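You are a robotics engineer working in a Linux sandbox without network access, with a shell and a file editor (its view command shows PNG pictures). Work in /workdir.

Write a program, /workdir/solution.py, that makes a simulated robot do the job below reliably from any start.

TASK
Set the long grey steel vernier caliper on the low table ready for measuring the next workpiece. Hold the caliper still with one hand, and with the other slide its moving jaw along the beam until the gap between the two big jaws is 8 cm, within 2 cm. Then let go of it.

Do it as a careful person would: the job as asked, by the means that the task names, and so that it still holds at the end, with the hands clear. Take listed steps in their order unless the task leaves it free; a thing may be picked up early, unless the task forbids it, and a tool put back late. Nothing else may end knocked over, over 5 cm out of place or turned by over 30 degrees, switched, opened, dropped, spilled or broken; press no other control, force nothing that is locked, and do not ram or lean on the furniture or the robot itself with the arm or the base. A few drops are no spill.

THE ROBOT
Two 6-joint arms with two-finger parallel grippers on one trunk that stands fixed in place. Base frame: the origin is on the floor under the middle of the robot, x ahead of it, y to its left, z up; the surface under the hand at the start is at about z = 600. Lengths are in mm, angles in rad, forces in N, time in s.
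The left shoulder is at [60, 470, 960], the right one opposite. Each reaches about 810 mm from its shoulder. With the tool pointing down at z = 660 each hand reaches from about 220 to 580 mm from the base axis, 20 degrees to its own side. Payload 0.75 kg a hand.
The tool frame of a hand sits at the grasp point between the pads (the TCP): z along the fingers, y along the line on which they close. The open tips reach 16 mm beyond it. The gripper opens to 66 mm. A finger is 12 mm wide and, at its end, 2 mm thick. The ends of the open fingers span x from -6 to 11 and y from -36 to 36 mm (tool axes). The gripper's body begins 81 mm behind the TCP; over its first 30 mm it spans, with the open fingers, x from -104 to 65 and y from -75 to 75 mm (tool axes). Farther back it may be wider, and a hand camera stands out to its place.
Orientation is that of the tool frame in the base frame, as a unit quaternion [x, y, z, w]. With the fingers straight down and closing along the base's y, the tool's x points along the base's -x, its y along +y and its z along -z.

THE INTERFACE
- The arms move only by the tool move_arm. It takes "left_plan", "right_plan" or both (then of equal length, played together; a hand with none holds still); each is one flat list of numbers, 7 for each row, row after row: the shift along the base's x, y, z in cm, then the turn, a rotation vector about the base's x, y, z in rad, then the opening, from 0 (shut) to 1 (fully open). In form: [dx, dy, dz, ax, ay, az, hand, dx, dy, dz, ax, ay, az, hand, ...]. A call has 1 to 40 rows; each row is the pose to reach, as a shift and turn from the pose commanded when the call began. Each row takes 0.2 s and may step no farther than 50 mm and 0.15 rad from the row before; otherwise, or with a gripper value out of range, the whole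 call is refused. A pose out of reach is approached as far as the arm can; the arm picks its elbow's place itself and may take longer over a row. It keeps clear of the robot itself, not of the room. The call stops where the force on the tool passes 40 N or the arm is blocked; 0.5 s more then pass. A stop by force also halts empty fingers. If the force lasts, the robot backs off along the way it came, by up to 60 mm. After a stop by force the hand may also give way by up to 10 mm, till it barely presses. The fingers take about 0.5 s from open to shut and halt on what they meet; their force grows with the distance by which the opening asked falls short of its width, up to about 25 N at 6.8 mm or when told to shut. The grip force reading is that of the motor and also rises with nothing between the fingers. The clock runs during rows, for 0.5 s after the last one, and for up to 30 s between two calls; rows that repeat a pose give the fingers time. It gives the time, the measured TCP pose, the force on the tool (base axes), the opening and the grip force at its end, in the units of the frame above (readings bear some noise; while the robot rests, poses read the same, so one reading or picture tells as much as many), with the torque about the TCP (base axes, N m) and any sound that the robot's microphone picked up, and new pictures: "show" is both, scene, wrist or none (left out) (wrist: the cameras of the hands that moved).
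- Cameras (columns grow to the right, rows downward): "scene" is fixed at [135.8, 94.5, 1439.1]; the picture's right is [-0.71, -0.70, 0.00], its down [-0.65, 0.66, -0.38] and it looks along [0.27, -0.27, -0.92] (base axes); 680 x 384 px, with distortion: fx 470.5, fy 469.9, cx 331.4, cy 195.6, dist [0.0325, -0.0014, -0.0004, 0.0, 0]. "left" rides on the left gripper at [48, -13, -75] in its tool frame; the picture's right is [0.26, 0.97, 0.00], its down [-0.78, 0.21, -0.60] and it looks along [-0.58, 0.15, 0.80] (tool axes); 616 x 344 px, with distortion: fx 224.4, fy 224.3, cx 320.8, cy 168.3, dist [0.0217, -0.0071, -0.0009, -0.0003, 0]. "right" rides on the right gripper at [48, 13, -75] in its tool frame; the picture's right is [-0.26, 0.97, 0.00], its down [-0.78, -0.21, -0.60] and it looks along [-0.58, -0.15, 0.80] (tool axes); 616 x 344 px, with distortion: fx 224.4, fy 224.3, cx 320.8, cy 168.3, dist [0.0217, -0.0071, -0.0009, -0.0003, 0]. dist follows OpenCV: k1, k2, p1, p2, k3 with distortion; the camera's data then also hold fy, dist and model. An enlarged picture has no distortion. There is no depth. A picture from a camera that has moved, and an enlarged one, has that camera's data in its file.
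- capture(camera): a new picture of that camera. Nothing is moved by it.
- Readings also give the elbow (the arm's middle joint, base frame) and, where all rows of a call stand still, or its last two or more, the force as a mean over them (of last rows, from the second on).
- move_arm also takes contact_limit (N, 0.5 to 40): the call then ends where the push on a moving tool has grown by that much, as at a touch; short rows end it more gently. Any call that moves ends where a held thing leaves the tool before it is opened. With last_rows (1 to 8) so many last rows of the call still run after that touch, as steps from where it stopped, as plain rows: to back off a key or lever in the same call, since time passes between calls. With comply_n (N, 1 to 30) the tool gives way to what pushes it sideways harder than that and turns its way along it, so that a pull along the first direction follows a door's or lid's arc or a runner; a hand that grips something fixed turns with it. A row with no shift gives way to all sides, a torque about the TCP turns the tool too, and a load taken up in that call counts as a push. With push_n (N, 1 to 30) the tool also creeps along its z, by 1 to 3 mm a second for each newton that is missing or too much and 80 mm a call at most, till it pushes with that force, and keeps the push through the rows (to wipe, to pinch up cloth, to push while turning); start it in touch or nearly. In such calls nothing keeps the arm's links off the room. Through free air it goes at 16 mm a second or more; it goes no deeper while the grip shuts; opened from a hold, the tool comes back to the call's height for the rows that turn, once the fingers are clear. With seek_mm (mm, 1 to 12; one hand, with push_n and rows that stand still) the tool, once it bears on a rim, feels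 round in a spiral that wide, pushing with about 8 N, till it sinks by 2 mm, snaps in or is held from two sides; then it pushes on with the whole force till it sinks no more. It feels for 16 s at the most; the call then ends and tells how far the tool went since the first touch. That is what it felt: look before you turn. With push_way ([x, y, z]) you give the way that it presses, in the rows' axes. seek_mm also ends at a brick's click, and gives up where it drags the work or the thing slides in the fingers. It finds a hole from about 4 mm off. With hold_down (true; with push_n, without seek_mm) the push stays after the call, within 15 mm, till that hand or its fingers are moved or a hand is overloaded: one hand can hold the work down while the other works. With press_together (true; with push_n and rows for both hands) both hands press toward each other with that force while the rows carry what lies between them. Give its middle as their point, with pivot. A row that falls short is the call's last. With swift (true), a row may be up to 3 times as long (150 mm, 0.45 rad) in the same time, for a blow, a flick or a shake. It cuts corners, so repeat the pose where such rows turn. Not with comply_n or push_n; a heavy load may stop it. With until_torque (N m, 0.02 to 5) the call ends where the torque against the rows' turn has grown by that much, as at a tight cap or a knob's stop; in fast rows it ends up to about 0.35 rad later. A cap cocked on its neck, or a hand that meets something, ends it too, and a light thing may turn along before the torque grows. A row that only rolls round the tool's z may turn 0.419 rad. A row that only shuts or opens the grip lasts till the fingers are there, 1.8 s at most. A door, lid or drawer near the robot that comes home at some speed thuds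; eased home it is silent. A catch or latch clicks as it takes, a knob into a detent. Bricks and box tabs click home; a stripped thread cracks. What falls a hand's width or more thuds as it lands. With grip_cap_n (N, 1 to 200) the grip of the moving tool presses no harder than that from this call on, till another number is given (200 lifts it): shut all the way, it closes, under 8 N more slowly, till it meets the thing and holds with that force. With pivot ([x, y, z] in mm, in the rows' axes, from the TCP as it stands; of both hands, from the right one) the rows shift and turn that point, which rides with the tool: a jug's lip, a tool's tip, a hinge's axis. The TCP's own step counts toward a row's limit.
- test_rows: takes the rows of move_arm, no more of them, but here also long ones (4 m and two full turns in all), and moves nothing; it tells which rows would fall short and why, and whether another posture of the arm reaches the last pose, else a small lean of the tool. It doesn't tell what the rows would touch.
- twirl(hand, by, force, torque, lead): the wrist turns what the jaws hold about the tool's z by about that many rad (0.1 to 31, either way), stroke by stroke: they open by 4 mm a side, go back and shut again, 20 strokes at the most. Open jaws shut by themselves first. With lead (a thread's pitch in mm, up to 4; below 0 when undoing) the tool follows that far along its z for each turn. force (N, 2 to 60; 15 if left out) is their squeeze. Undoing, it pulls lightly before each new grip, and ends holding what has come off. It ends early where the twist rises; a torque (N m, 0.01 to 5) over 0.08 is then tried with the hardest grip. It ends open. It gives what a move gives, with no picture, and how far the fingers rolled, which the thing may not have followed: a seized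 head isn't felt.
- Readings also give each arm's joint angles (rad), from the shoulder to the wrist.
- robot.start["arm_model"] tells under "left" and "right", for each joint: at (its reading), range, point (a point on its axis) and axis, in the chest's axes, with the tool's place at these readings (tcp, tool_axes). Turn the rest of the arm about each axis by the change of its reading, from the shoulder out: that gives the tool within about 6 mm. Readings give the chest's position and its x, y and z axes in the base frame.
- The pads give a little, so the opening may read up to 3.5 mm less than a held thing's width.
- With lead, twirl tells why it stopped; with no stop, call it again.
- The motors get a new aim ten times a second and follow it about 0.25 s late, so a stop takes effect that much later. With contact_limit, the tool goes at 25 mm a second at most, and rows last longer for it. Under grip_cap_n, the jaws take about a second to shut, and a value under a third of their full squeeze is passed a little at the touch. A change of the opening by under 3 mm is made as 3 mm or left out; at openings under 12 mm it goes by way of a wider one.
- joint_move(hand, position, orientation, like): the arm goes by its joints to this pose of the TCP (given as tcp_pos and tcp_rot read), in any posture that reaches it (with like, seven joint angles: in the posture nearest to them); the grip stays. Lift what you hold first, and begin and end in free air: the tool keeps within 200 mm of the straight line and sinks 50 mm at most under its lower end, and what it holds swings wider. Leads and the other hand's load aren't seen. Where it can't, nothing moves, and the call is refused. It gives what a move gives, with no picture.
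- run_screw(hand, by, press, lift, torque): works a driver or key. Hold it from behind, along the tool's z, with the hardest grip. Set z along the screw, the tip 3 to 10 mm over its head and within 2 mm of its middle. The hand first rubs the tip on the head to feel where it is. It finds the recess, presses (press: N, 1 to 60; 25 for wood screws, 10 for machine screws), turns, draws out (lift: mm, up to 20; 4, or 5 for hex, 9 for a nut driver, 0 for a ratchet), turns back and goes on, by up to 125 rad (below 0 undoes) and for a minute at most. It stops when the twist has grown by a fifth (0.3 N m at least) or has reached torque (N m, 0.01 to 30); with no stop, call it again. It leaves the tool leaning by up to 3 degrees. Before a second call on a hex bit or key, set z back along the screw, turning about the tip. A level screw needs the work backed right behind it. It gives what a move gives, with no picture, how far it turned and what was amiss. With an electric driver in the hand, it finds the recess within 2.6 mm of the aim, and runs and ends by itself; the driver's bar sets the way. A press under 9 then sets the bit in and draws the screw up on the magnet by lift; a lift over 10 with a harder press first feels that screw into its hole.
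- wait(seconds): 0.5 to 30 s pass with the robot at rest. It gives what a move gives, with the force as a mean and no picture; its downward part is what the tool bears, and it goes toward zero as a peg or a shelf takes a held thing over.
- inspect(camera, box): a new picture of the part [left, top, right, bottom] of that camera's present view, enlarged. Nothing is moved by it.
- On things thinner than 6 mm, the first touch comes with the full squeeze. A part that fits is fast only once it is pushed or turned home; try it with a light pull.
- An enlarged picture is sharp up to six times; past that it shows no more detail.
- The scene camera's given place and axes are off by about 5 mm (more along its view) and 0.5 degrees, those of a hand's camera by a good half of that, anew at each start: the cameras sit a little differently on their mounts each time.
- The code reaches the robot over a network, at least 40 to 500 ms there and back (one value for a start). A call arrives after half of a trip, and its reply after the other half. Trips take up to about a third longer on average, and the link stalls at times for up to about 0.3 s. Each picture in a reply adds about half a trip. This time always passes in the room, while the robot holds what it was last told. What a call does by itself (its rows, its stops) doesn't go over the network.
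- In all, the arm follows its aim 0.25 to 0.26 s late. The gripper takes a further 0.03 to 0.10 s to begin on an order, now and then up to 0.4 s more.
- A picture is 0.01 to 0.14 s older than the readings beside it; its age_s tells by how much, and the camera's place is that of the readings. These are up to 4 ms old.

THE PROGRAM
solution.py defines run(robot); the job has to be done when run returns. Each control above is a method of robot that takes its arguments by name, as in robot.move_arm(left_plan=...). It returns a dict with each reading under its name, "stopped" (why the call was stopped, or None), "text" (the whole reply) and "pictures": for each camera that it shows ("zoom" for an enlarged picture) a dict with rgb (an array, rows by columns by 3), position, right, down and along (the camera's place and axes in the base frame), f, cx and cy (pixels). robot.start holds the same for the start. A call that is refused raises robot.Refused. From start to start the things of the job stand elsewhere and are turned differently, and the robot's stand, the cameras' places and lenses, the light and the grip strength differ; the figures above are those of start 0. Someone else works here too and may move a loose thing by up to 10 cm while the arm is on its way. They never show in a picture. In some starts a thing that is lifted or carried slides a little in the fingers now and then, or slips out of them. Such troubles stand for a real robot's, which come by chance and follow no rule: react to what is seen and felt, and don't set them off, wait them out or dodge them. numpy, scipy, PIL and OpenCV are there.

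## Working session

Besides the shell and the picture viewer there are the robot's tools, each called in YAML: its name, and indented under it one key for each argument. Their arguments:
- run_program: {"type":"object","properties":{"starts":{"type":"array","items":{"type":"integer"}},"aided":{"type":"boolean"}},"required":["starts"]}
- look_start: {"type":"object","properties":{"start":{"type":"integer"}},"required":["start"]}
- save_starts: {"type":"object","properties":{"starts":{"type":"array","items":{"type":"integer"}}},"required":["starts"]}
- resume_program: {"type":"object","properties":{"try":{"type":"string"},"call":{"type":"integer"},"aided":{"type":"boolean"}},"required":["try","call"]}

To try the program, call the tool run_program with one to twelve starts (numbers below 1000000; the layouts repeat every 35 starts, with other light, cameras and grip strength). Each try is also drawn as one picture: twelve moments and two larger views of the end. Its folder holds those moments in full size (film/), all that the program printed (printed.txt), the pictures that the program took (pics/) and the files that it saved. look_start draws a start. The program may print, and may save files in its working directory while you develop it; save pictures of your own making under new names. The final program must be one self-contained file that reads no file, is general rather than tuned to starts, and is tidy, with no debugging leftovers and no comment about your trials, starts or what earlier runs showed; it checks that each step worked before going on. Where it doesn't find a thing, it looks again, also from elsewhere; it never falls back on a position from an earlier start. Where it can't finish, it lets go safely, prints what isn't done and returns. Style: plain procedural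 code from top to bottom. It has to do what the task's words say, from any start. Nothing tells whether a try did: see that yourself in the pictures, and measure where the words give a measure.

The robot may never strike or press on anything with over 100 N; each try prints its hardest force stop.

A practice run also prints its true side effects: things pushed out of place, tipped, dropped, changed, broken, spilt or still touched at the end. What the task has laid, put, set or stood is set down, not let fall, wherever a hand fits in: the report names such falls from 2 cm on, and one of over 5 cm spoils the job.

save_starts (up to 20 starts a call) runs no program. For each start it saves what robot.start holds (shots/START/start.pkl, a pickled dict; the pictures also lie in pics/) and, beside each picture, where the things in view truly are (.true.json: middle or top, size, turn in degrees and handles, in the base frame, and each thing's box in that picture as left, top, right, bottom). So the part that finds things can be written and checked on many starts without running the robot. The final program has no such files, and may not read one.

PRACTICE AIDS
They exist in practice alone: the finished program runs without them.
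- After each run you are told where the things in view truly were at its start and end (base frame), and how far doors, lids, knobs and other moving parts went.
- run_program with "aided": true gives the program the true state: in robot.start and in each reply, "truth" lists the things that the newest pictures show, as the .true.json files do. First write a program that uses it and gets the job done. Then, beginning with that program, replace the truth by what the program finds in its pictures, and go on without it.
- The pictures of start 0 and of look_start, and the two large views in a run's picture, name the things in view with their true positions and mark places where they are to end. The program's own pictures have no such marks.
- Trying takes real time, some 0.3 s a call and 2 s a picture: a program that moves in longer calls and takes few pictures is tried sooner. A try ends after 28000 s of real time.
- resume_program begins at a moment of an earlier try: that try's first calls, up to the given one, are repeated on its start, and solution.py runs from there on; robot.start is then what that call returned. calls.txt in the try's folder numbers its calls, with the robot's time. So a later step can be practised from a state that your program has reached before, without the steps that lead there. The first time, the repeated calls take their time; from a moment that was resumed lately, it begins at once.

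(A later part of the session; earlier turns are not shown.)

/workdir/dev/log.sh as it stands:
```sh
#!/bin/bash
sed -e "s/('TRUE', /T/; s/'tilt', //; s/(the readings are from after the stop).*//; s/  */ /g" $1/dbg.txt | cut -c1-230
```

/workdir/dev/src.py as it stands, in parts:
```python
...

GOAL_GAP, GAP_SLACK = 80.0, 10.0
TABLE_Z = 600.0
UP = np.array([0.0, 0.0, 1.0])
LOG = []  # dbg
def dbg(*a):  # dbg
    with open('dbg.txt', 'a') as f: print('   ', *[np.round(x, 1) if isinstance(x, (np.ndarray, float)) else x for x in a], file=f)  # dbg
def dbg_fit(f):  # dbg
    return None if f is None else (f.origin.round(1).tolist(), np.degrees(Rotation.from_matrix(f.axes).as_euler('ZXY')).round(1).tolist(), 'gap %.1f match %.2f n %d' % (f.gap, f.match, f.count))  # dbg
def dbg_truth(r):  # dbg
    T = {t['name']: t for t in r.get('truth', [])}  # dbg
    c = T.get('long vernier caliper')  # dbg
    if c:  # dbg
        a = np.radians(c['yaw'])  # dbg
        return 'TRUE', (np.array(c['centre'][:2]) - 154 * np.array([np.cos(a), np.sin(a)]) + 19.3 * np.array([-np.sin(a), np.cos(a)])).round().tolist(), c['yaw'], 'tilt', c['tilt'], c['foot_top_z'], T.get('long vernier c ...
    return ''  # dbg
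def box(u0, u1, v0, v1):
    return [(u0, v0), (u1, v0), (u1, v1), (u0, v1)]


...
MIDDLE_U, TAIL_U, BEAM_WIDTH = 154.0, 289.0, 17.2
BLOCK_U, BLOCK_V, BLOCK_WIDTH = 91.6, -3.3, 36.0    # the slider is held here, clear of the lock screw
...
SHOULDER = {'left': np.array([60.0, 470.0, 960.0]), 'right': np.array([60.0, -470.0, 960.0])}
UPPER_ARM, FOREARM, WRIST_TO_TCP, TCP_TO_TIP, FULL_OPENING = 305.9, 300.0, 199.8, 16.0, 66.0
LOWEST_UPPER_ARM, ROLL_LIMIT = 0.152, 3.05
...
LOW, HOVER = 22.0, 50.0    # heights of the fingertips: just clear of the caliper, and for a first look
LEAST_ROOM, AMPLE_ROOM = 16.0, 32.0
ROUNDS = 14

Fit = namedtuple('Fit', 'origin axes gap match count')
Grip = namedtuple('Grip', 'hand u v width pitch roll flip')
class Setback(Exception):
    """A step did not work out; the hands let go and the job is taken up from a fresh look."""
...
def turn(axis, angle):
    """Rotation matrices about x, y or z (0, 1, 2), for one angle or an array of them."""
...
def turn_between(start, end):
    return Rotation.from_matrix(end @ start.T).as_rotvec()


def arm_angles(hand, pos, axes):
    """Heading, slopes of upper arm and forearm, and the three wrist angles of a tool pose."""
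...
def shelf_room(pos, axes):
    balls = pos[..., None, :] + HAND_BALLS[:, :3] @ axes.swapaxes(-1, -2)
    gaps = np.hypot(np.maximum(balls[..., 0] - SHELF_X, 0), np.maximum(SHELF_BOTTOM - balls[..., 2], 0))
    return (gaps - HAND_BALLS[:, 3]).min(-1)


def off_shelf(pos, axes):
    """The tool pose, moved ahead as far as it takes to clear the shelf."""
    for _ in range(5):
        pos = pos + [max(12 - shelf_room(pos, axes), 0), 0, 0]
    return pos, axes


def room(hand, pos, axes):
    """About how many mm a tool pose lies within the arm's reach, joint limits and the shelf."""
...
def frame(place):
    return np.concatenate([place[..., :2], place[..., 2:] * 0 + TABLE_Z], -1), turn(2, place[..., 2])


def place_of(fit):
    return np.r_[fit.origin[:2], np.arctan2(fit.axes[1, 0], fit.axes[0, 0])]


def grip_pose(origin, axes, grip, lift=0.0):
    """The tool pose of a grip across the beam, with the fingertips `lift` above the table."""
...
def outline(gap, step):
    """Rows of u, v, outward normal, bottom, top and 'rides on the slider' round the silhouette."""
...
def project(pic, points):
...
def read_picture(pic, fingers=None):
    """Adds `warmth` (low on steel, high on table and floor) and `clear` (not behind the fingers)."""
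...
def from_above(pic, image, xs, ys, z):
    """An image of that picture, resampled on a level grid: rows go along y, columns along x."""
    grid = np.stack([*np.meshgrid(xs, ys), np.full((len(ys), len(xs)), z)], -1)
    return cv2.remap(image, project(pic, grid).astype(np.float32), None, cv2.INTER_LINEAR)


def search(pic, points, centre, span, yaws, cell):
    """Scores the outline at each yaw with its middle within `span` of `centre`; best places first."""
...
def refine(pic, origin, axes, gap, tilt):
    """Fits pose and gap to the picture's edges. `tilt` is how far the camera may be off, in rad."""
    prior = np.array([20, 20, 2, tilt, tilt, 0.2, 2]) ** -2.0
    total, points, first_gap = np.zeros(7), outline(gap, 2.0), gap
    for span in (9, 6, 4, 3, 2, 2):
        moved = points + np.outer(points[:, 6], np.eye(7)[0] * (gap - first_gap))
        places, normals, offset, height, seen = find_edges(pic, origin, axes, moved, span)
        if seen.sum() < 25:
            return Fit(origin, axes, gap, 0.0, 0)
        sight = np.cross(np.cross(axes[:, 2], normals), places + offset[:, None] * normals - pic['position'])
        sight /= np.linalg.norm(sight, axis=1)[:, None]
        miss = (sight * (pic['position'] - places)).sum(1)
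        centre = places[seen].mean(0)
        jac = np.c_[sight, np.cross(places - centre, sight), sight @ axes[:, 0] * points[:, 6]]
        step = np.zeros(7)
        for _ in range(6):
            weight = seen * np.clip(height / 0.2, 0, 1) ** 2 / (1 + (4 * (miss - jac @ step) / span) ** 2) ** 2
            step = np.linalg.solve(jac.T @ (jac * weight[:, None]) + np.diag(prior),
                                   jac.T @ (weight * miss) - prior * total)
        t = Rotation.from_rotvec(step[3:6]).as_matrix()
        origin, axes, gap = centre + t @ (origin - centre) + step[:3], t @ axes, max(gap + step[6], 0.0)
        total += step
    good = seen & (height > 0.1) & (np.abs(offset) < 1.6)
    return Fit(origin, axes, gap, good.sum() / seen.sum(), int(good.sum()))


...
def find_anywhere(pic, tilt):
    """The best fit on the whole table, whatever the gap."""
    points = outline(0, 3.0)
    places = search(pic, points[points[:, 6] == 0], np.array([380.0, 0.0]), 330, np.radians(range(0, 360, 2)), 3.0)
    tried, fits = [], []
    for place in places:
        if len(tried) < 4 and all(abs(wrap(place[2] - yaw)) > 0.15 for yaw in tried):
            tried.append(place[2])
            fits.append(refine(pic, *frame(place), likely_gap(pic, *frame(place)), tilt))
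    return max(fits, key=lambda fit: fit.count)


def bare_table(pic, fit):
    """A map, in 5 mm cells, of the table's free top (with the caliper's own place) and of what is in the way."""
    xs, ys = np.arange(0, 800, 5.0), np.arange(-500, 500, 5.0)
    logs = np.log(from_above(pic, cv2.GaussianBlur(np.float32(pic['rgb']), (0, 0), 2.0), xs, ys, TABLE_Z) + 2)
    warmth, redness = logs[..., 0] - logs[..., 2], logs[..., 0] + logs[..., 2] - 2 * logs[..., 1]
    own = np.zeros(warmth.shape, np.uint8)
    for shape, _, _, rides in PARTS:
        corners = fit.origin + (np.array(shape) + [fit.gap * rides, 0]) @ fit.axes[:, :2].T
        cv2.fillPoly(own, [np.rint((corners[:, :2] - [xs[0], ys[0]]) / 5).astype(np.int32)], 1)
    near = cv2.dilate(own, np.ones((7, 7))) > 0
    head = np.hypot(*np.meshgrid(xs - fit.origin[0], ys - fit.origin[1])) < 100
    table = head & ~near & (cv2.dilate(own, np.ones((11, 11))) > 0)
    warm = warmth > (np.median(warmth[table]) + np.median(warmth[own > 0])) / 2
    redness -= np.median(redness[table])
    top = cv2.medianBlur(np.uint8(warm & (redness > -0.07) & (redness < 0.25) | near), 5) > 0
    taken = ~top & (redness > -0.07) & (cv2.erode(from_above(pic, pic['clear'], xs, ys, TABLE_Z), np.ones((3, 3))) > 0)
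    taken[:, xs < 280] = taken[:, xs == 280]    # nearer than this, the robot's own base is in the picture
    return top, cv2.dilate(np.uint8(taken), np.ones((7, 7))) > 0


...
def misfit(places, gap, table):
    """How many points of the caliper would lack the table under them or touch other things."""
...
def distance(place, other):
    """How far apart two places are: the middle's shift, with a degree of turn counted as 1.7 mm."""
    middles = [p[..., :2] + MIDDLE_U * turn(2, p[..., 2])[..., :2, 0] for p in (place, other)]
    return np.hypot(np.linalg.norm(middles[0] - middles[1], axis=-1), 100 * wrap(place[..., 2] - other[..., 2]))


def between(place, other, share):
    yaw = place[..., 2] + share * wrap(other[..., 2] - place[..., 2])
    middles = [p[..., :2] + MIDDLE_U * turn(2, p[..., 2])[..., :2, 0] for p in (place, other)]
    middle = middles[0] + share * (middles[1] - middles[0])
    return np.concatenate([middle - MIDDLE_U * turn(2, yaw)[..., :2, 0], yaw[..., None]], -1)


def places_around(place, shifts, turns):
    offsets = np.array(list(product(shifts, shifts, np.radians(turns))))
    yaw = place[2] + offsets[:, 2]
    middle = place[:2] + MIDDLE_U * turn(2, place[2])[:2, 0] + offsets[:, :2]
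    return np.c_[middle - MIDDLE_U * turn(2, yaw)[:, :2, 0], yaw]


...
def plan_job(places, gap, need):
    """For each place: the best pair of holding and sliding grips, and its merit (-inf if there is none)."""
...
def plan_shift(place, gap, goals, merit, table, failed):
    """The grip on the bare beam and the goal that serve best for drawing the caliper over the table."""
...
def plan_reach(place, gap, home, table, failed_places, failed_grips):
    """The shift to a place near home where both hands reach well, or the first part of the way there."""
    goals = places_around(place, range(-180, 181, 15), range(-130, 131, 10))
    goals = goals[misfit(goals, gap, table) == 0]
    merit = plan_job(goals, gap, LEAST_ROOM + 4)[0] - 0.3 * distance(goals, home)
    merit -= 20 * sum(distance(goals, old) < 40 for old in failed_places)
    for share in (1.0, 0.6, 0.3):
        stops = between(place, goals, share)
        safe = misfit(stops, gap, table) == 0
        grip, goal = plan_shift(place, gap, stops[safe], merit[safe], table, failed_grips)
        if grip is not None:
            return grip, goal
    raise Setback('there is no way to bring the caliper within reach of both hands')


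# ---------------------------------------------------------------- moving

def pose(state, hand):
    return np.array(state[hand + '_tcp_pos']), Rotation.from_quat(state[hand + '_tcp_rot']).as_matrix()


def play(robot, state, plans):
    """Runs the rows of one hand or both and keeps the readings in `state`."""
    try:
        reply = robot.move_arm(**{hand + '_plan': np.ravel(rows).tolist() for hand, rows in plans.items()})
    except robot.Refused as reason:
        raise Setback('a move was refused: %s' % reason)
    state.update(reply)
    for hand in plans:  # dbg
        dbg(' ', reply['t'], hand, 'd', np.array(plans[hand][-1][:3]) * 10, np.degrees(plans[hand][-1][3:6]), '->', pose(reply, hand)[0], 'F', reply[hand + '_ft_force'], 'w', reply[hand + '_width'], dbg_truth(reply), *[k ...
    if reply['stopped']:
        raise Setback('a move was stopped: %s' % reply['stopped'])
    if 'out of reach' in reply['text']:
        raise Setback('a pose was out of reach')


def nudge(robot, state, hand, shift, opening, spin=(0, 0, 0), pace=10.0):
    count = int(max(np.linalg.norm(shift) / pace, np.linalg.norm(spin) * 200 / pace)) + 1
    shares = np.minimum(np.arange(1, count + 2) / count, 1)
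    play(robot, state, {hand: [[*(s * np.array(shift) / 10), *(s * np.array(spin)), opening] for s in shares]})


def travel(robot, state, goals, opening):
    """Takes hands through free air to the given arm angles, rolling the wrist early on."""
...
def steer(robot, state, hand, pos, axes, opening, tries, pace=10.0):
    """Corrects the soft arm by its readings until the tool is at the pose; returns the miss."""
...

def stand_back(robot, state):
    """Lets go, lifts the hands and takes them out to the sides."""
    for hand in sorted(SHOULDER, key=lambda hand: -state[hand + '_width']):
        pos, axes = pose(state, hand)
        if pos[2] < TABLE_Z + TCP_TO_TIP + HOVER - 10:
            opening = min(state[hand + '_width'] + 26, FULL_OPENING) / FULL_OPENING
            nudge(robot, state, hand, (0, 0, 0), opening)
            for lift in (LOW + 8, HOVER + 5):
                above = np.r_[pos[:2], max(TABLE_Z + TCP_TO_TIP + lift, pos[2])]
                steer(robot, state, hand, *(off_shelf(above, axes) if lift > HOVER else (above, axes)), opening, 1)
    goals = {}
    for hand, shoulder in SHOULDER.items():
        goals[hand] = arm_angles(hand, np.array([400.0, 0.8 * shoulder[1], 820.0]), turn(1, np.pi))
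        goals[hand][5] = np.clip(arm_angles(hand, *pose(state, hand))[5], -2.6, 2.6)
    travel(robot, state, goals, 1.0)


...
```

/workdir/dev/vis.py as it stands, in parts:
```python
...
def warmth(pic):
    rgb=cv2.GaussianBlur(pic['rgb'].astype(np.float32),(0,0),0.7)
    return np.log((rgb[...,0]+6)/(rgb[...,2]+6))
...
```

```bash
cd /workdir/dev; cp src.py src_v1.py; python3 - <<'E'
s=open('src.py').read()
def rep(a,b,n=1):
    global s
    assert s.count(a)==n,(a,s.count(a))
    s=s.replace(a,b)

rep("""'gap %.1f match %.2f n %d' % (f.gap, f.match, f.count))""","""'gap %.1f match %.2f n %d jaws %.2f' % (f.gap, f.match, f.count, f.jaws))""")
rep("""GOAL_GAP, GAP_SLACK = 80.0, 10.0
""","""GOAL_GAP = 80.0
""")
rep("""ROUNDS = 14

Fit = namedtuple('Fit', 'origin axes gap match count')""","""AT_HOME = 10.0
ROUNDS, ROUNDS_FOR_PUTTING_BACK = 22, 6

Fit = namedtuple('Fit', 'origin axes gap match count jaws')""")
rep("max(12 - shelf_room(pos, axes), 0)","max(20 - shelf_room(pos, axes), 0)")
rep("return Fit(origin, axes, gap, 0.0, 0)","return Fit(origin, axes, gap, 0.0, 0, 0.0)")
rep("""    return Fit(origin, axes, gap, good.sum() / seen.sum(), int(good.sum()))
""","""    return Fit(origin, axes, gap, good[seen].mean(), good.sum(), good[points[:, 1] < -22].mean())


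def support(fit):
    \"\"\"The outline points that the picture bears out, less those that it does not.\"\"\"
    return fit.count * (2 - 1 / fit.match) if fit.count else -np.inf
""")
rep("""    return max(fits, key=lambda fit: fit.count)
""","""    return max(fits, key=support)
""")
rep("""    head = np.hypot(*np.meshgrid(xs - fit.origin[0], ys - fit.origin[1])) < 100
    table = head & ~near & (cv2.dilate(own, np.ones((11, 11))) > 0)
    warm = warmth > (np.median(warmth[table]) + np.median(warmth[own > 0])) / 2
""","""    seen = cv2.erode(from_above(pic, pic['clear'], xs, ys, TABLE_Z), np.ones((3, 3))) > 0
    spot = fit.origin + 70 * fit.axes[:, 0]
    table = seen & ~near & (cv2.dilate(own, np.ones((11, 11))) > 0)
    table &= np.hypot(*np.meshgrid(xs - spot[0], ys - spot[1])) < 110
    if not table.any():
        raise Setback('the table round the caliper is not in view')
    warm = warmth > (np.median(warmth[table]) + np.median(warmth[seen & (own > 0)])) / 2
""")
rep("""    taken = ~top & (redness > -0.07) & (cv2.erode(from_above(pic, pic['clear'], xs, ys, TABLE_Z), np.ones((3, 3))) > 0)
""","""    taken = ~top & (redness > -0.07) & seen
""")
rep("""    if 'out of reach' in reply['text']:
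        raise Setback('a pose was out of reach')
""","")

i=s.index("def stand_back(robot, state):")
s=s[:i]+'''def touch_down(robot, state, hand, pos, axes, opening, depth):
    """Lowers the fingertips onto the table, or past its edge to `depth` below the pose, and eases off.

    The force reading holds the joints' friction, so a touch is a stall with more than the force of sinking freely.
    """
    for _ in range(25):
        at, facing = pose(state, hand)
        if at[2] < pos[2] - depth:
            break
        gain, step = (0.8, 3.5) if at[2] > pos[2] + 8 else (0.0, 2.0)
        nudge(robot, state, hand, [*gain * (pos - at)[:2], -step], opening, gain * turn_between(facing, axes))
        push = state[hand + '_ft_force'][2]
        if at[2] - pose(state, hand)[0][2] > 0.5 * step and push < 22:
            state['friction'] = max(state['friction'], push)
        elif push > state['friction'] + 4:
            break
    # Fingertips that bear on the table would stick to it as they move, so the push is taken off.
    nudge(robot, state, hand, np.clip((state[hand + '_ft_force'][2] + 1) / 2.3, 0, 10) * UP, opening)


def withdraw(robot, state):
    for hand in sorted(SHOULDER, key=lambda hand: -state[hand + '_width']):
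        pos, axes = pose(state, hand)
        if pos[2] < TABLE_Z + TCP_TO_TIP + HOVER - 10:
            opening = min(state[hand + '_width'] + 26, FULL_OPENING) / FULL_OPENING
            nudge(robot, state, hand, (0, 0, 0), opening)
            for lift in (LOW + 8, HOVER + 5):
                above = np.r_[pos[:2], max(TABLE_Z + TCP_TO_TIP + lift, pos[2])]
                steer(robot, state, hand, *(off_shelf(above, axes) if lift > HOVER else (above, axes)), opening, 1)
    goals = {}
    for hand in SHOULDER:
        goals[hand] = arm_angles(hand, PARK[hand], turn(1, np.pi))
        goals[hand][5] = np.clip(arm_angles(hand, *pose(state, hand))[5], -2.6, 2.6)
    travel(robot, state, goals, 1.0)


def stand_back(robot, state):
    """Lets go, lifts the hands and takes them out to the sides."""
    for _ in range(4):
        try:
            withdraw(robot, state)
        except Setback as trouble:
            print('While drawing back: %s.' % trouble)
            dbg('WITHDRAW', trouble)  # dbg
        if all(np.linalg.norm(pose(state, hand)[0] - PARK[hand]) < 60 for hand in SHOULDER):
            return
    raise Setback('the hands could not be drawn back')


# ---------------------------------------------------------------- the steps of the job

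def scene_picture(robot):
    return read_picture(robot.capture(camera='scene')['pictures']['scene'])


def hand_picture(robot, state, hand):
    reply = robot.capture(camera=hand)
    LOG.append((hand, reply['pictures'][hand], pose(state, hand), state[hand + '_width'], reply.get('truth')))  # dbg
    return read_picture(reply['pictures'][hand], (*pose(state, hand), state[hand + '_width']))


def scene_look(robot, pic):
    fit = find_anywhere(pic, 0.005)
    corners = project(pic, fit.origin + np.array(box(-25, 333, -100, 60)) @ fit.axes[:, :2].T)
    size = np.array(pic['rgb'].shape[1::-1])
    low = np.clip(corners.min(0), 0, size - 40)
    high = np.clip(corners.max(0), low + 40, size)
    reply = robot.inspect(camera='scene', box=[int(n) for n in (*low, *high)])
    LOG.append(('scene', pic['rgb'], reply['pictures']['zoom'], fit))  # dbg
    dbg('scene', dbg_fit(fit), dbg_truth(reply))  # dbg
    return refine(read_picture(reply['pictures']['zoom']), fit.origin, fit.axes, fit.gap, 0.005)


def hand_look(robot, state, hand):
    travel(robot, state, {hand: arm_angles(hand, SHOULDER[hand] * [0, 0.2, 0] + [350, 0, 820], turn(1, -2.9))}, 1.0)
    pic = hand_picture(robot, state, hand)
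    stand_back(robot, state)
    return pic, find_anywhere(pic, 0.05)


def is_whole(fit):
    return fit.match > 0.55 and fit.count > 150 and fit.jaws > 0.45


def survey(robot, state):
    """Finds the caliper and the free table with the scene camera; a hand's camera adds what that misses."""
    state['scene'] = scene_picture(robot)
    fit = scene_look(robot, state['scene'])
    dbg('found', dbg_fit(fit))  # dbg
    if is_whole(fit):
        return fit, bare_table(state['scene'], fit)
    for hand in ('right', 'left'):
        pic, near = hand_look(robot, state, hand)
        dbg('found', hand, dbg_fit(near))  # dbg
        if is_whole(near) and fit.match > 0.55 and distance(place_of(fit), place_of(near)) < 60:
            return fit._replace(gap=near.gap), bare_table(state['scene'], fit)
        if is_whole(near):
            return near, bare_table(pic, near)
    raise Setback('the caliper was not found')


def has_left(robot, state, fit):
    """Whether bare table now shows where the caliper was surveyed. An arm in the way is as grey as steel."""
    spots = [(u, 0, 7) for u in range(5, 305, 4)] + [(10, v, 7) for v in range(-48, 0, 4)]
    columns, rows = project(state['scene'], fit.origin + np.array(spots) @ fit.axes.T).T
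    change = map_coordinates(scene_picture(robot)['warmth'] - state['scene']['warmth'], [rows, columns], order=1)
    dbg('bare', int((change > 0.2).sum()), np.sort(change)[-6:] * 100)  # dbg
    return (change > 0.2).sum() >= 6


def sight(robot, state, grip, expected, wide=False):
    """The caliper as the hand's own camera sees it, which takes out the arm's errors."""
    pic = hand_picture(robot, state, grip.hand)
    fit = refine(pic, expected.origin, expected.axes, expected.gap, 0.07)
    dbg('sight', dbg_fit(fit))  # dbg
    if wide:
        middle = expected.origin + MIDDLE_U * expected.axes[:, 0]
        yaws = place_of(expected)[2] + np.radians(range(-10, 11))
        place = search(pic, outline(expected.gap, 3.0), middle, 45, yaws, 2.0)[0]
        other = refine(pic, *frame(place), expected.gap, 0.07)
        dbg('search', dbg_fit(other))  # dbg
        fit = max(fit, other, key=support)
    LOG.append(('fit', grip, expected, fit))  # dbg
    if fit.match < 0.5:
        raise Setback('the caliper is not where it was seen')
    return fit


def aim(fit, grip):
    """The tool pose for a grip on the sighted caliper, eased toward the planned lean if reach is short."""
    yaw, roll, _ = Rotation.from_matrix(fit.axes).as_euler('ZXY')
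    spot = fit.origin + fit.axes @ [grip.u, grip.v, 0]
    for share in (1.0, 0.6, 0.3, 0.0):
        axes = turn(2, yaw) @ turn(0, share * np.clip(roll, -0.1, 0.1))
        pos, tool = grip_pose(spot, axes, grip._replace(u=0, v=0))
        if room(grip.hand, pos, tool) > 6:
            return pos, tool
    raise Setback('the caliper is out of reach')


def holds(state, grip):
    return abs(state[grip.hand + '_width'] - grip.width) < 4.5 and state[grip.hand + '_finger_force'] > 8


def grasp(robot, state, grip, surveyed):
    """Comes down astride the caliper until the fingertips touch the table, and shuts. Returns the last sight."""
    hand, opening = grip.hand, min(grip.width + 26, FULL_OPENING) / FULL_OPENING
    dbg('GRASP', hand, grip.u, np.degrees(grip[4:6]), grip.flip)  # dbg
    travel(robot, state, {hand: arm_angles(hand, *grip_pose(*frame(place_of(surveyed)), grip, HOVER))}, opening)
    fit = sight(robot, state, grip, surveyed, wide=True)
    pos, axes = aim(fit, grip)
    state['friction'] = 3.0
    for lift in (LOW + 5, LOW - 4):
        steer(robot, state, hand, pos + lift * UP, axes, opening, 1)
        state['friction'] = max(state['friction'], min(state[hand + '_ft_force'][2], 18))
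    fit = sight(robot, state, grip, fit)
    touch_down(robot, state, hand, *aim(fit, grip), opening, 9)
    if not state['touched'] and has_left(robot, state, surveyed):
        raise Setback('the caliper has been moved')
    fit = sight(robot, state, grip, fit)
    pos, axes = aim(fit, grip)
    miss = fit.axes.T @ (pose(state, hand)[0] - pos)
    dbg('miss', miss, np.degrees(fit.axes.T @ turn_between(axes, pose(state, hand)[1])), 'friction', float(state['friction']))  # dbg
    if abs(miss[0]) > (7 if grip.width == BLOCK_WIDTH else 12) or abs(miss[1]) > 9:
        raise Setback('the fingers did not come down astride the caliper')
    # A leaning hand meets the table with one finger first; with the fingers closer, both get lower.
    state['touched'], opening = True, (grip.width + 10) / FULL_OPENING
    nudge(robot, state, hand, (0, 0, 0), opening)
    touch_down(robot, state, hand, *pose(state, hand), opening, 3)
    play(robot, state, {hand: [[0] * 7] * 3})
    if not holds(state, grip):
        raise Setback('the grip missed')
    return fit


def carry(robot, state, grip, pos, axes, others=()):
    """Takes the shut hand one step on, watching every grip."""
    miss = steer(robot, state, grip.hand, pos, axes, 0, 1, pace=6.0)
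    if not all(holds(state, held) for held in (grip, *others)):
        raise Setback('a grip was lost')
    if miss > 30:
        raise Setback('the hand could not follow')


def shift(robot, state, grip, fit, goal):
    """Draws the caliper over the table to another place and sets it down."""
    place = place_of(fit)
    grasp(robot, state, grip, fit)
    first_pos, first_axes = pose(state, grip.hand)
    origin, start = frame(place)
    count = int(distance(place, goal) / 20) + 1
    for share in [*np.arange(1, count + 1) / count, 1]:
        new_origin, new = frame(between(place, goal, share))
        pos = first_pos + new_origin - origin + grip.u * (new - start)[:, 0]
        axes = new @ start.T @ first_axes
        carry(robot, state, grip, pos + 3 * UP, axes)
    touch_down(robot, state, grip.hand, pos, axes, 0, -2)


def set_gap(robot, state, hold, slide, fit):
    """Holds the beam by its tail and draws the slider to the wanted gap."""
    grasp(robot, state, hold, fit)
    seen = grasp(robot, state, slide, fit)
    first_pos, axes = pose(state, slide.hand)
    anchor = pose(state, hold.hand)[0]
    along = turn(2, place_of(seen)[2])[:, 0]
    way = GOAL_GAP - fit.gap
    count = int(abs(way) / 20) + 1
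    for share in [*np.arange(1, count + 1) / count, 1]:
        given = (pose(state, hold.hand)[0] - anchor) @ along
        carry(robot, state, slide, first_pos + (share * way + given) * along + 2 * UP, axes, [hold])
    robot.capture(camera='scene')  # dbg


def run(robot):
    state = dict(robot.start, touched=False)
    home = place = gap = None
    is_set, failed_places, failed_grips = False, [], []
    for rounds_left in range(ROUNDS, -1, -1):
        gap = grip = pair = None
        try:
            stand_back(robot, state)
            fit, table = survey(robot, state)
            last, place, gap = place, place_of(fit), fit.gap
            if home is None or not state['touched'] and distance(place, last) > 15:
                home = place    # its place is where it was found, or where someone else has put it since
                dbg('HOME', home * [1, 1, 57.3])  # dbg
            state['touched'] = False
            is_set = abs(gap - GOAL_GAP) <= (14 if is_set else 8)
            is_home = distance(place, home) < AT_HOME
            if is_set or rounds_left <= ROUNDS_FOR_PUTTING_BACK:
                if is_home or rounds_left == 0:
                    break
                grip, goal = plan_return(place, gap, home, table, failed_grips)
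                if grip is None or distance(goal, home) > distance(place, home) - 5:
                    break
                print('Putting the caliper back in its place.')
                dbg('goal', goal * [1, 1, 57.3], 'dist', float(distance(place, goal)), 'left', float(distance(goal, home)))  # dbg
                shift(robot, state, grip, fit, goal)
                continue
            if sum(distance(place, old) < 25 for old in failed_places) < 2:
                pair = plan_job(place[None], gap, LEAST_ROOM if is_home else LEAST_ROOM - 4)[1][0]
            if pair is not None:
                print('Holding the beam and sliding the jaw from a gap of %.0f mm.' % gap)
                set_gap(robot, state, *pair, fit)
                continue
            grip, goal = plan_reach(place, gap, home, table, failed_places, failed_grips)
            print('Drawing the caliper to where both hands reach it.')
            dbg('goal', goal * [1, 1, 57.3], 'dist', float(distance(place, goal)))  # dbg
            shift(robot, state, grip, fit, goal)
        except Setback as trouble:
            print('Setback: %s.' % trouble)
            dbg('SETBACK', trouble)  # dbg
            failed_places += [place] if pair else []
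            failed_grips += [grip] if grip else []
    if gap is None:
        print('Not done: the gap could not be checked.')
    elif abs(gap - GOAL_GAP) > 20:
        print('Not done: the gap is %.0f mm instead of %.0f mm.' % (gap, GOAL_GAP))
    else:
        print('The gap is %.0f mm and the hands are clear.' % gap)
    if home is not None and distance(place, home) > 2.5 * AT_HOME:
        print('Not done: the caliper is not back in its place.')
    dbg('from home', float(distance(place, home)))  # dbg
    pickle.dump([tuple(tuple(x) if isinstance(x, (Fit, Grip)) else x for x in e) for e in LOG], open('log.pkl', 'wb'))  # dbg
'''
rep("""UPPER_ARM, FOREARM, WRIST""","""PARK = {'left': np.array([400.0, 376.0, 820.0]), 'right': np.array([400.0, -376.0, 820.0])}
UPPER_ARM, FOREARM, WRIST""")
rep("""    raise Setback('there is no way to bring the caliper within reach of both hands')
""","""    raise Setback('there is no way to bring the caliper within reach of both hands')


def plan_return(place, gap, home, table, failed_grips):
    \"\"\"The shift that brings the caliper home, or as near as one grip can.\"\"\"
    goals = places_around(home, range(-60, 61, 10), range(-30, 31, 6))
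    goals = goals[misfit(goals, gap, table) <= misfit(home, gap, table)]
    return plan_shift(place, gap, goals, -distance(goals, home), table, failed_grips)
""")
open('src.py','w').write(s)
E
cp src.py ../solution.py; python3 -c "import src"; cat > sum.sh <<'E'
#!/bin/bash
for r in "$@"; do echo "== $r"; /workdir/dev/log.sh $r | grep -E "^ (found|goal|GRASP|SETBACK|WITHDRAW|HOME|from home|miss|bare|scene)|out of reach" | sed -e 's/^ scene .*) T/   T/' | cut -c1-170; done
E
chmod +x sum.sh
```

```text
(no output)
```

run_program:
  starts: [1,3,6,7,9,10,11,12]
  aided: true

```text
start 1: the program ran to its end; ended at 131 s after 76 calls; force stops 0; side effects: none; picture: runs/025_start1/film.png
truly, at the start (base frame, mm): long vernier caliper middle [256.0, 9.0, 604.0], turned 96.0 degrees; long vernier caliper slider middle [265.0, -95.0, 603.0], slid to 2.0 (shut 0.0, open 200.0); dark steel plate middle [545.0, -413.0, 603.0], turned 90.0 degrees; long vernier caliper lock screw middle [225.0, -92.0, 605.0], turned to 0.0 degrees (shut 0.0, open 90.0); pipe wrench middle [780.0, 5.0, 615.0], turned 176.0 degrees
truly, at the end (base frame, mm): long vernier caliper middle [311.0, -22.0, 604.0], turned 97.0 degrees; long vernier caliper slider middle [313.0, -49.0, 603.0], slid to 79.8 (shut 0.0, open 200.0); dark steel plate middle [545.0, -413.0, 603.0], turned 90.0 degrees; long vernier caliper lock screw middle [273.0, -46.0, 605.0], turned to 0.0 degrees (shut 0.0, open 90.0)
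truly, parts that move: long vernier caliper slider slides from 0 (shut) to 200 (open) mm: 2 at the start, 2 to 79.8 on the way, 79.8 at the end; long vernier caliper lock screw turns from 0 (shut) to 90 (open) degrees: 0 at the start, 0 to 0 on the way, 0 at the end
Drawing the caliper to where both hands reach it.
Setback: the caliper is not where it was seen.
Holding the beam and sliding the jaw from a gap of 5 mm.
The gap is 81 mm and the hands are clear.

start 3: the program ran to its end; ended at 247 s after 148 calls; force stops 0; side effects: none; picture: runs/025_start3/film.png
truly, at the start (base frame, mm): long vernier caliper middle [280.0, 67.0, 604.0], turned 122.0 degrees; long vernier caliper slider middle [334.0, -23.0, 603.0], slid to 2.0 (shut 0.0, open 200.0); dark steel plate middle [545.0, -363.0, 603.0], turned 90.0 degrees; pipe wrench middle [780.0, 55.0, 615.0], turned 176.0 degrees
truly, at the end (base frame, mm): long vernier caliper middle [365.0, 39.0, 604.0], turned 100.0 degrees; long vernier caliper slider middle [369.0, 7.0, 603.0], slid to 75.4 (shut 0.0, open 200.0); dark steel plate middle [545.0, -363.0, 603.0], turned 90.0 degrees; long vernier caliper lock screw middle [329.0, 9.0, 605.0], turned to 0.0 degrees (shut 0.0, open 90.0)
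truly, parts that move: long vernier caliper slider slides from 0 (shut) to 200 (open) mm: 2 at the start, 2 to 75.8 on the way, 75.4 at the end; long vernier caliper lock screw turns from 0 (shut) to 90 (open) degrees: 0 at the start, 0 to 0 on the way, 0 at the end
Drawing the caliper to where both hands reach it.
Setback: the caliper is not where it was seen.
Drawing the caliper to where both hands reach it.
Holding the beam and sliding the jaw from a gap of 6 mm.
Putting the caliper back in its place.
The gap is 75 mm and the hands are clear.

start 6: the program ran to its end; ended at 222 s after 139 calls; force stops 0; side effects: none; picture: runs/025_start6/film.png
truly, at the start (base frame, mm): long vernier caliper middle [291.0, 28.0, 604.0], turned 139.0 degrees; long vernier caliper slider middle [369.0, -43.0, 603.0], slid to 2.0 (shut 0.0, open 200.0); long vernier caliper lock screw middle [337.0, -67.0, 605.0], turned to 0.0 degrees (shut 0.0, open 90.0); dark steel plate middle [545.0, -413.0, 603.0], turned 90.0 degrees; pipe wrench middle [780.0, 5.0, 615.0], turned 176.0 degrees
truly, at the end (base frame, mm): long vernier caliper middle [329.0, -31.0, 604.0], turned 143.0 degrees; long vernier caliper slider middle [348.0, -48.0, 603.0], slid to 81.1 (shut 0.0, open 200.0); dark steel plate middle [545.0, -413.0, 603.0], turned 90.0 degrees; long vernier caliper lock screw middle [318.0, -74.0, 605.0], turned to 0.0 degrees (shut 0.0, open 90.0)
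truly, parts that move: long vernier caliper slider slides from 0 (shut) to 200 (open) mm: 2 at the start, 2 to 81.1 on the way, 81.1 at the end; long vernier caliper lock screw turns from 0 (shut) to 90 (open) degrees: 0 at the start, 0 to 0 on the way, 0 at the end
Drawing the caliper to where both hands reach it.
Setback: the caliper is out of reach.
Drawing the caliper to where both hands reach it.
Holding the beam and sliding the jaw from a gap of 8 mm.
Putting the caliper back in its place.
The gap is 83 mm and the hands are clear.

start 7: the program ran to its end; ended at 294 s after 188 calls; force stops 1, the hardest at 40 N; side effects: none; picture: runs/025_start7/film.png
truly, at the start (base frame, mm): long vernier caliper middle [297.0, -10.0, 604.0], turned 157.0 degrees; long vernier caliper slider middle [392.0, -53.0, 603.0], slid to 2.0 (shut 0.0, open 200.0); dark steel plate middle [545.0, -363.0, 603.0], turned 90.0 degrees; long vernier caliper lock screw middle [370.0, -86.0, 605.0], turned to 0.0 degrees (shut 0.0, open 90.0)
truly, at the end (base frame, mm): long vernier caliper middle [290.0, -12.0, 604.0], turned 156.0 degrees; long vernier caliper slider middle [316.0, -25.0, 603.0], slid to 77.9 (shut 0.0, open 200.0); dark steel plate middle [545.0, -363.0, 603.0], turned 90.0 degrees; long vernier caliper lock screw middle [293.0, -58.0, 605.0], turned to 0.0 degrees (shut 0.0, open 90.0)
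truly, parts that move: long vernier caliper slider slides from 0 (shut) to 200 (open) mm: 2 at the start, -0 to 77.9 on the way, 77.9 at the end; long vernier caliper lock screw turns from 0 (shut) to 90 (open) degrees: 0 at the start, 0 to 0 on the way, 0 at the end
Drawing the caliper to where both hands reach it.
Setback: a grip was lost.
Drawing the caliper to where both hands reach it.
Holding the beam and sliding the jaw from a gap of 0 mm.
While drawing back: a move was stopped: stopped in row 1 (right hand): the force on the tool passed its limit at 40 N (the readings are from after the stop); the commanded pose is now the measured one.
Putting the caliper back in its place.
Setback: there is no way to bring the caliper within reach of both hands.
Setback: there is no way to bring the caliper within reach of both hands.
Setback: there is no way to bring the caliper within reach of both hands.
Setback: there is no way to bring the caliper within reach of both hands.
The gap is 78 mm and the hands are clear.

start 9: the program ran to its end; ended at 264 s after 143 calls; force stops 1, the hardest at 40 N; side effects: none; picture: runs/025_start9/film.png
truly, at the start (base frame, mm): long vernier caliper middle [378.0, 73.0, 604.0], turned 85.0 degrees; long vernier caliper slider middle [367.0, -32.0, 603.0], slid to 2.0 (shut 0.0, open 200.0); dark steel plate middle [545.0, -363.0, 603.0], turned 90.0 degrees; long vernier caliper lock screw middle [328.0, -20.0, 605.0], turned to 0.0 degrees (shut 0.0, open 90.0); pipe wrench middle [780.0, 55.0, 615.0], turned 176.0 degrees
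truly, at the end (base frame, mm): long vernier caliper middle [269.0, 22.0, 604.0], turned 88.0 degrees; long vernier caliper slider middle [266.0, -11.0, 603.0], slid to 74.4 (shut 0.0, open 200.0); dark steel plate middle [545.0, -363.0, 603.0], turned 90.0 degrees
truly, parts that move: long vernier caliper slider slides from 0 (shut) to 200 (open) mm: 2 at the start, 1.8 to 74.4 on the way, 74.4 at the end; long vernier caliper lock screw turns from 0 (shut) to 90 (open) degrees: 0 at the start, 0 to 0 on the way, 0 at the end
Drawing the caliper to where both hands reach it.
Setback: a move was stopped: stopped in row 3 (left hand): the force on the tool passed its limit at 40 N (the readings are from after the stop); the commanded pose is now the measured one.
Holding the beam and sliding the jaw from a gap of 2 mm.
Setback: the caliper is not where it was seen.
Holding the beam and sliding the jaw from a gap of 1 mm.
Putting the caliper back in its place.
The gap is 73 mm and the hands are clear.

start 10: the program ran to its end; ended at 270 s after 155 calls; force stops 0; side effects: none; picture: runs/025_start10/film.png
truly, at the start (base frame, mm): long vernier caliper middle [342.0, -3.0, 604.0], turned 162.0 degrees; long vernier caliper slider middle [442.0, -36.0, 603.0], slid to 2.0 (shut 0.0, open 200.0); long vernier caliper lock screw middle [422.0, -71.0, 605.0], turned to 0.0 degrees (shut 0.0, open 90.0); dark steel plate middle [595.0, -313.0, 603.0], turned 90.0 degrees; pipe wrench middle [830.0, 105.0, 615.0], turned 176.0 degrees
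truly, at the end (base frame, mm): long vernier caliper middle [345.0, -2.0, 604.0], turned 163.0 degrees; long vernier caliper slider middle [369.0, -11.0, 603.0], slid to 80.9 (shut 0.0, open 200.0); dark steel plate middle [595.0, -313.0, 603.0], turned 90.0 degrees; long vernier caliper lock screw middle [350.0, -46.0, 605.0], turned to 0.0 degrees (shut 0.0, open 90.0)
truly, parts that move: long vernier caliper slider slides from 0 (shut) to 200 (open) mm: 2 at the start, 1.8 to 83 on the way, 80.9 at the end; long vernier caliper lock screw turns from 0 (shut) to 90 (open) degrees: 0 at the start, 0 to 0 on the way, 0 at the end
Drawing the caliper to where both hands reach it.
Holding the beam and sliding the jaw from a gap of 1 mm.
Putting the caliper back in its place.
The gap is 82 mm and the hands are clear.

start 11: the program ran to its end; ended at 303 s after 161 calls; force stops 0; side effects: none; picture: runs/025_start11/film.png
truly, at the start (base frame, mm): long vernier caliper middle [291.0, 38.0, 604.0], turned 169.0 degrees; long vernier caliper slider middle [393.0, 16.0, 603.0], slid to 2.0 (shut 0.0, open 200.0); long vernier caliper lock screw middle [378.0, -21.0, 605.0], turned to 0.0 degrees (shut 0.0, open 90.0); dark steel plate middle [545.0, -313.0, 603.0], turned 90.0 degrees; pipe wrench middle [780.0, 105.0, 615.0], turned 176.0 degrees
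truly, at the end (base frame, mm): long vernier caliper middle [291.0, 43.0, 604.0], turned 168.0 degrees; long vernier caliper slider middle [317.0, 36.0, 603.0], slid to 79.0 (shut 0.0, open 200.0); dark steel plate middle [545.0, -313.0, 603.0], turned 90.0 degrees; long vernier caliper lock screw middle [301.0, -1.0, 605.0], turned to 0.0 degrees (shut 0.0, open 90.0)
truly, parts that move: long vernier caliper slider slides from 0 (shut) to 200 (open) mm: 2 at the start, 1.7 to 79.1 on the way, 79 at the end; long vernier caliper lock screw turns from 0 (shut) to 90 (open) degrees: 0 at the start, 0 to 0 on the way, 0 at the end
Drawing the caliper to where both hands reach it.
Holding the beam and sliding the jaw from a gap of 2 mm.
Putting the caliper back in its place.
The gap is 79 mm and the hands are clear.

start 12: the program ran to its end; ended at 323 s after 199 calls; force stops 0; side effects: caliper was pushed out of place; picture: runs/025_start12/film.png
truly, at the start (base frame, mm): long vernier caliper middle [361.0, -68.0, 604.0], turned 153.0 degrees; long vernier caliper slider middle [453.0, -118.0, 603.0], slid to 2.0 (shut 0.0, open 200.0); long vernier caliper lock screw middle [428.0, -150.0, 605.0], turned to 0.0 degrees (shut 0.0, open 90.0); dark steel plate middle [595.0, -413.0, 603.0], turned 90.0 degrees; pipe wrench middle [830.0, 5.0, 615.0], turned 176.0 degrees
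truly, at the end (base frame, mm): long vernier caliper middle [408.0, -21.0, 604.0], turned 102.0 degrees; long vernier caliper slider middle [412.0, -46.0, 603.0], slid to 80.9 (shut 0.0, open 200.0); dark steel plate middle [595.0, -413.0, 603.0], turned 90.0 degrees; long vernier caliper lock screw middle [372.0, -47.0, 605.0], turned to 0.0 degrees (shut 0.0, open 90.0)
truly, parts that move: long vernier caliper slider slides from 0 (shut) to 200 (open) mm: 2 at the start, 1.9 to 80.9 on the way, 80.9 at the end; long vernier caliper lock screw turns from 0 (shut) to 90 (open) degrees: 0 at the start, 0 to 0 on the way, 0 at the end
Drawing the caliper to where both hands reach it.
Setback: the caliper has been moved.
Drawing the caliper to where both hands reach it.
Holding the beam and sliding the jaw from a gap of 2 mm.
Setback: the caliper is not where it was seen.
Drawing the caliper to where both hands reach it.
Holding the beam and sliding the jaw from a gap of 3 mm.
Putting the caliper back in its place.
The gap is 81 mm and the hands are clear.
```

```bash
cd /workdir; dev/sum.sh runs/025_start12 runs/025_start9 runs/025_start7
```

```text
== runs/025_start12
   T[489.0, -155.0], 153.0, 0, [600.0, 607.0], 2.0)
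 found ([490.2, -152.0, 599.5], [152.8, 0.1, -0.1], 'gap 1.6 match 0.98 n 417 jaws 0.99')
 HOME [ 490.2 -152. 152.8]
 goal [ 383. -163.6 112.8] dist 96.8
 GRASP right 125 [0. 0.] 0
 bare 6 [20. 23.4 24.7 26.4 26.5 29.5]
 SETBACK the caliper has been moved
   T[489.0, -155.0], 153.0, 0, [600.0, 607.0], 2.0)
 found ([490.7, -152.0, 598.5], [152.8, 0.1, -0.2], 'gap 1.7 match 0.98 n 418 jaws 1.00')
 goal [ 383.5 -163.6 112.9] dist 96.8
 GRASP right 165 [-12. 0.] 0
 bare 3 [16.4 16.6 18.1 20.5 21.8 25.4]
 miss [0. 2.1 2.3] [-2.1 0.1 -0.3] friction 9.4
   T[377.0, -168.0], 111.0, 0, [600.0, 607.0], 1.9)
 found ([379.8, -164.0, 599.4], [111.5, 0.1, -0.0], 'gap 2.5 match 0.97 n 417 jaws 0.99')
 GRASP left 289.0 [0. 7.] 1
 SETBACK the caliper is not where it was seen
   T[421.0, -176.0], 102.0, 0, [600.0, 607.0], 1.9)
 found ([422.8, -171.6, 599.8], [102.0, 0.2, -0.2], 'gap 2.3 match 0.92 n 396 jaws 0.99')
 HOME [ 422.8 -171.6 102. ]
 goal [ 381.1 -189.8 92. ] dist 27.5
 GRASP left 225 [12. 0.] 0
 bare 1 [ 5.5 5.9 6. 10.2 12.8 20.8]
 miss [ 0.7 -0.2 5.5] [ 1.4 -0.2 0.5] friction 9.1
   T[378.0, -194.0], 92.0, 0, [600.0, 607.0], 1.9)
 found ([379.8, -190.4, 599.5], [92.3, 0.1, -0.2], 'gap 2.5 match 0.97 n 418 jaws 1.00')
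 GRASP left 289.0 [0. 0.] 1
 bare 0 [1.9 2.1 3.1 3.3 3.6 5.7]
 miss [1.4 1.6 1.7] [-0.8 -0.1 -0.5] friction 9.1
 GRASP right 94.1 [-30. 0.] 0
 miss [ 0.6 -0.3 3.2] [-0.4 -0. 0.1] friction 13.3
   T[381.0, -192.0], 92.0, 0, [600.0, 607.0], 80.9)
 found ([383.3, -188.2, 600.2], [92.3, 0.1, -0.2], 'gap 81.3 match 0.97 n 504 jaws 0.99')
 goal [ 422.8 -171.6 102. ] dist 25.5 left 0.0
 GRASP right 65 [0. 0.] 0
 bare 1 [ 8.8 14.2 14.9 19.8 19.8 26.3]
 miss [ 0.7 -1.3 3.9] [-0.3 0.2 -0.1] friction 11.0
   T[421.0, -176.0], 102.0, 0, [600.0, 607.0], 80.9)
 found ([422.8, -171.5, 601.0], [102.0, 0.1, -0.0], 'gap 81.2 match 0.93 n 489 jaws 0.99')
 from home 0.3
== runs/025_start9
   T[345.0, -79.0], 85.0, 0, [600.0, 607.0], 2.0)
 found ([341.9, -72.2, 594.0], [84.7, 0.2, -0.3], 'gap 1.7 match 0.97 n 413 jaws 1.00')
 HOME [341.9 -72.2 84.7]
 goal [ 323.8 -132.4 94.7] dist 77.0
 GRASP left 125 [12. 0.] 0
 bare 3 [19.1 19.2 19.6 20.6 22.6 23. ]
 miss [0.4 0.9 2.4] [-0.3 -0.2 0.2] friction 13.3
 SETBACK a move was stopped: stopped in row 3 (left hand): the force on the tool passed its limit at 40 N 
   T[326.0, -131.0], 94.0, 0, [599.0, 608.0], 2.3)
 found ([323.4, -123.6, 594.2], [93.8, 0.1, -0.3], 'gap 1.7 match 0.97 n 411 jaws 0.99')
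 GRASP left 289.0 [0. 0.] 1
 SETBACK the caliper is not where it was seen
   T[249.0, -131.0], 88.0, 0, [600.0, 607.0], 2.3)
 found ([247.4, -123.4, 596.7], [88.5, 0.1, -0.2], 'gap 1.4 match 0.97 n 414 jaws 1.00')
 HOME [ 247.4 -123.4 88.5]
 GRASP left 289.0 [0. 0.] 1
 bare 0 [ 2.1 2.5 7.1 10.8 14. 15.8]
 miss [4.4 2.9 3. ] [ 1. -0.6 0. ] friction 12.0
 GRASP right 93.0 [-30. 4.] 0
 miss [-0. 1.8 2.3] [0. 0.2 0.4] friction 11.7
   T[245.0, -121.0], 88.0, 0, [600.0, 608.0], 74.2)
 found ([240.7, -112.9, 598.2], [87.8, 0.1, -0.2], 'gap 73.0 match 0.95 n 497 jaws 1.00')
 goal [ 247.4 -123.4 88.5] dist 11.6 left 0.0
 GRASP left 45 [25. 0.] 0
 bare 2 [18.3 18.8 19.2 19.5 20. 20.8]
 miss [4. 2.2 2.9] [-0. -0.6 -0.6] friction 13.2
   T[244.0, -131.0], 88.0, 0, [600.0, 607.0], 74.4)
 found ([240.3, -122.9, 597.9], [88.0, 0.1, -0.1], 'gap 73.2 match 0.94 n 492 jaws 1.00')
 from home 5.8
== runs/025_start7
   T[431.0, -88.0], 157.0, 0, [600.0, 607.0], 2.0)
 found ([424.8, -90.2, 601.1], [156.8, 0.2, -0.1], 'gap 1.4 match 0.82 n 344 jaws 1.00')
 HOME [424.8 -90.2 156.8]
 goal [ 342.7 -131.9 106.8] dist 99.3
 GRASP right 125 [-12. -5.] 0
 bare 1 [15. 15.5 15.6 18.6 18.7 20.9]
 miss [1. 0.9 1. ] [0.1 0. 0.1] friction 11.1
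 SETBACK a grip was lost
   T[401.0, -96.0], 136.0, 0, [600.0, 607.0], -0.0)
 found ([396.3, -97.6, 600.6], [136.1, 0.1, -0.1], 'gap 0.0 match 0.88 n 371 jaws 1.00')
 goal [ 316.7 -129. 96.2] dist 73.0
 GRASP left 125 [12. 0.] 0
 bare 2 [14.4 15.7 16.9 18.8 20.3 21.3]
 miss [2.2 0.3 3. ] [-1.6 -0.2 0.7] friction 11.1
   T[324.0, -119.0], 96.0, 0, [600.0, 607.0], -0.0)
 found ([318.6, -121.1, 600.8], [96.2, 0.1, -0.1], 'gap 0.3 match 0.98 n 417 jaws 1.00')
 GRASP left 289.0 [0. 0.] 1
 bare 0 [ 1.3 2.1 3.2 3.3 5.1 10.6]
 miss [-1.1 0.9 3. ] [-0.7 -0.2 -0.1] friction 11.3
 GRASP right 91.9 [-30. 0.] 0
 miss [-0.5 -0.4 0.6] [ 0.1 0.3 -0.1] friction 11.7
 WITHDRAW a move was stopped: stopped in row 1 (right hand): the force on the tool passed its limit at 40 N 
   T[321.0, -117.0], 96.0, 0, [600.0, 607.0], 77.9)
 found ([315.4, -120.1, 601.2], [96.4, 0.1, -0.2], 'gap 78.4 match 0.98 n 512 jaws 1.00')
 goal [424.8 -90.2 156.8] dist 123.4 left 0.0
 GRASP right 65 [0. 0.] 0
 bare 3 [17.3 18. 19.6 20. 20.2 20.4]
 miss [-2. 1.4 2.9] [-0. 0.7 0.3] friction 10.5
   T[423.0, -92.0], 156.0, 0, [600.0, 607.0], 77.9)
 found ([487.9, -122.9, 601.4], [156.6, 0.1, -0.1], 'gap 154.0 match 0.62 n 326 jaws 0.56')
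 SETBACK there is no way to bring the caliper within reach of both hands
   T[423.0, -92.0], 156.0, 0, [600.0, 607.0], 77.9)
 found ([488.0, -122.9, 601.4], [156.7, 0.1, -0.1], 'gap 154.0 match 0.62 n 326 jaws 0.56')
 SETBACK there is no way to bring the caliper within reach of both hands
   T[423.0, -92.0], 156.0, 0, [600.0, 607.0], 77.9)
 found ([487.9, -122.9, 601.5], [156.6, 0.1, -0.1], 'gap 154.0 match 0.62 n 325 jaws 0.56')
 SETBACK there is no way to bring the caliper within reach of both hands
   T[423.0, -92.0], 156.0, 0, [600.0, 607.0], 77.9)
 found ([488.0, -122.9, 601.3], [156.6, 0.1, -0.1], 'gap 154.0 match 0.62 n 324 jaws 0.56')
 SETBACK there is no way to bring the caliper within reach of both hands
   T[423.0, -92.0], 156.0, 0, [600.0, 607.0], 77.9)
 found ([418.1, -92.7, 601.2], [156.6, 0.1, -0.1], 'gap 77.8 match 0.83 n 434 jaws 1.00')
 HOME [418.1 -92.7 156.6]
 from home 0.0
```

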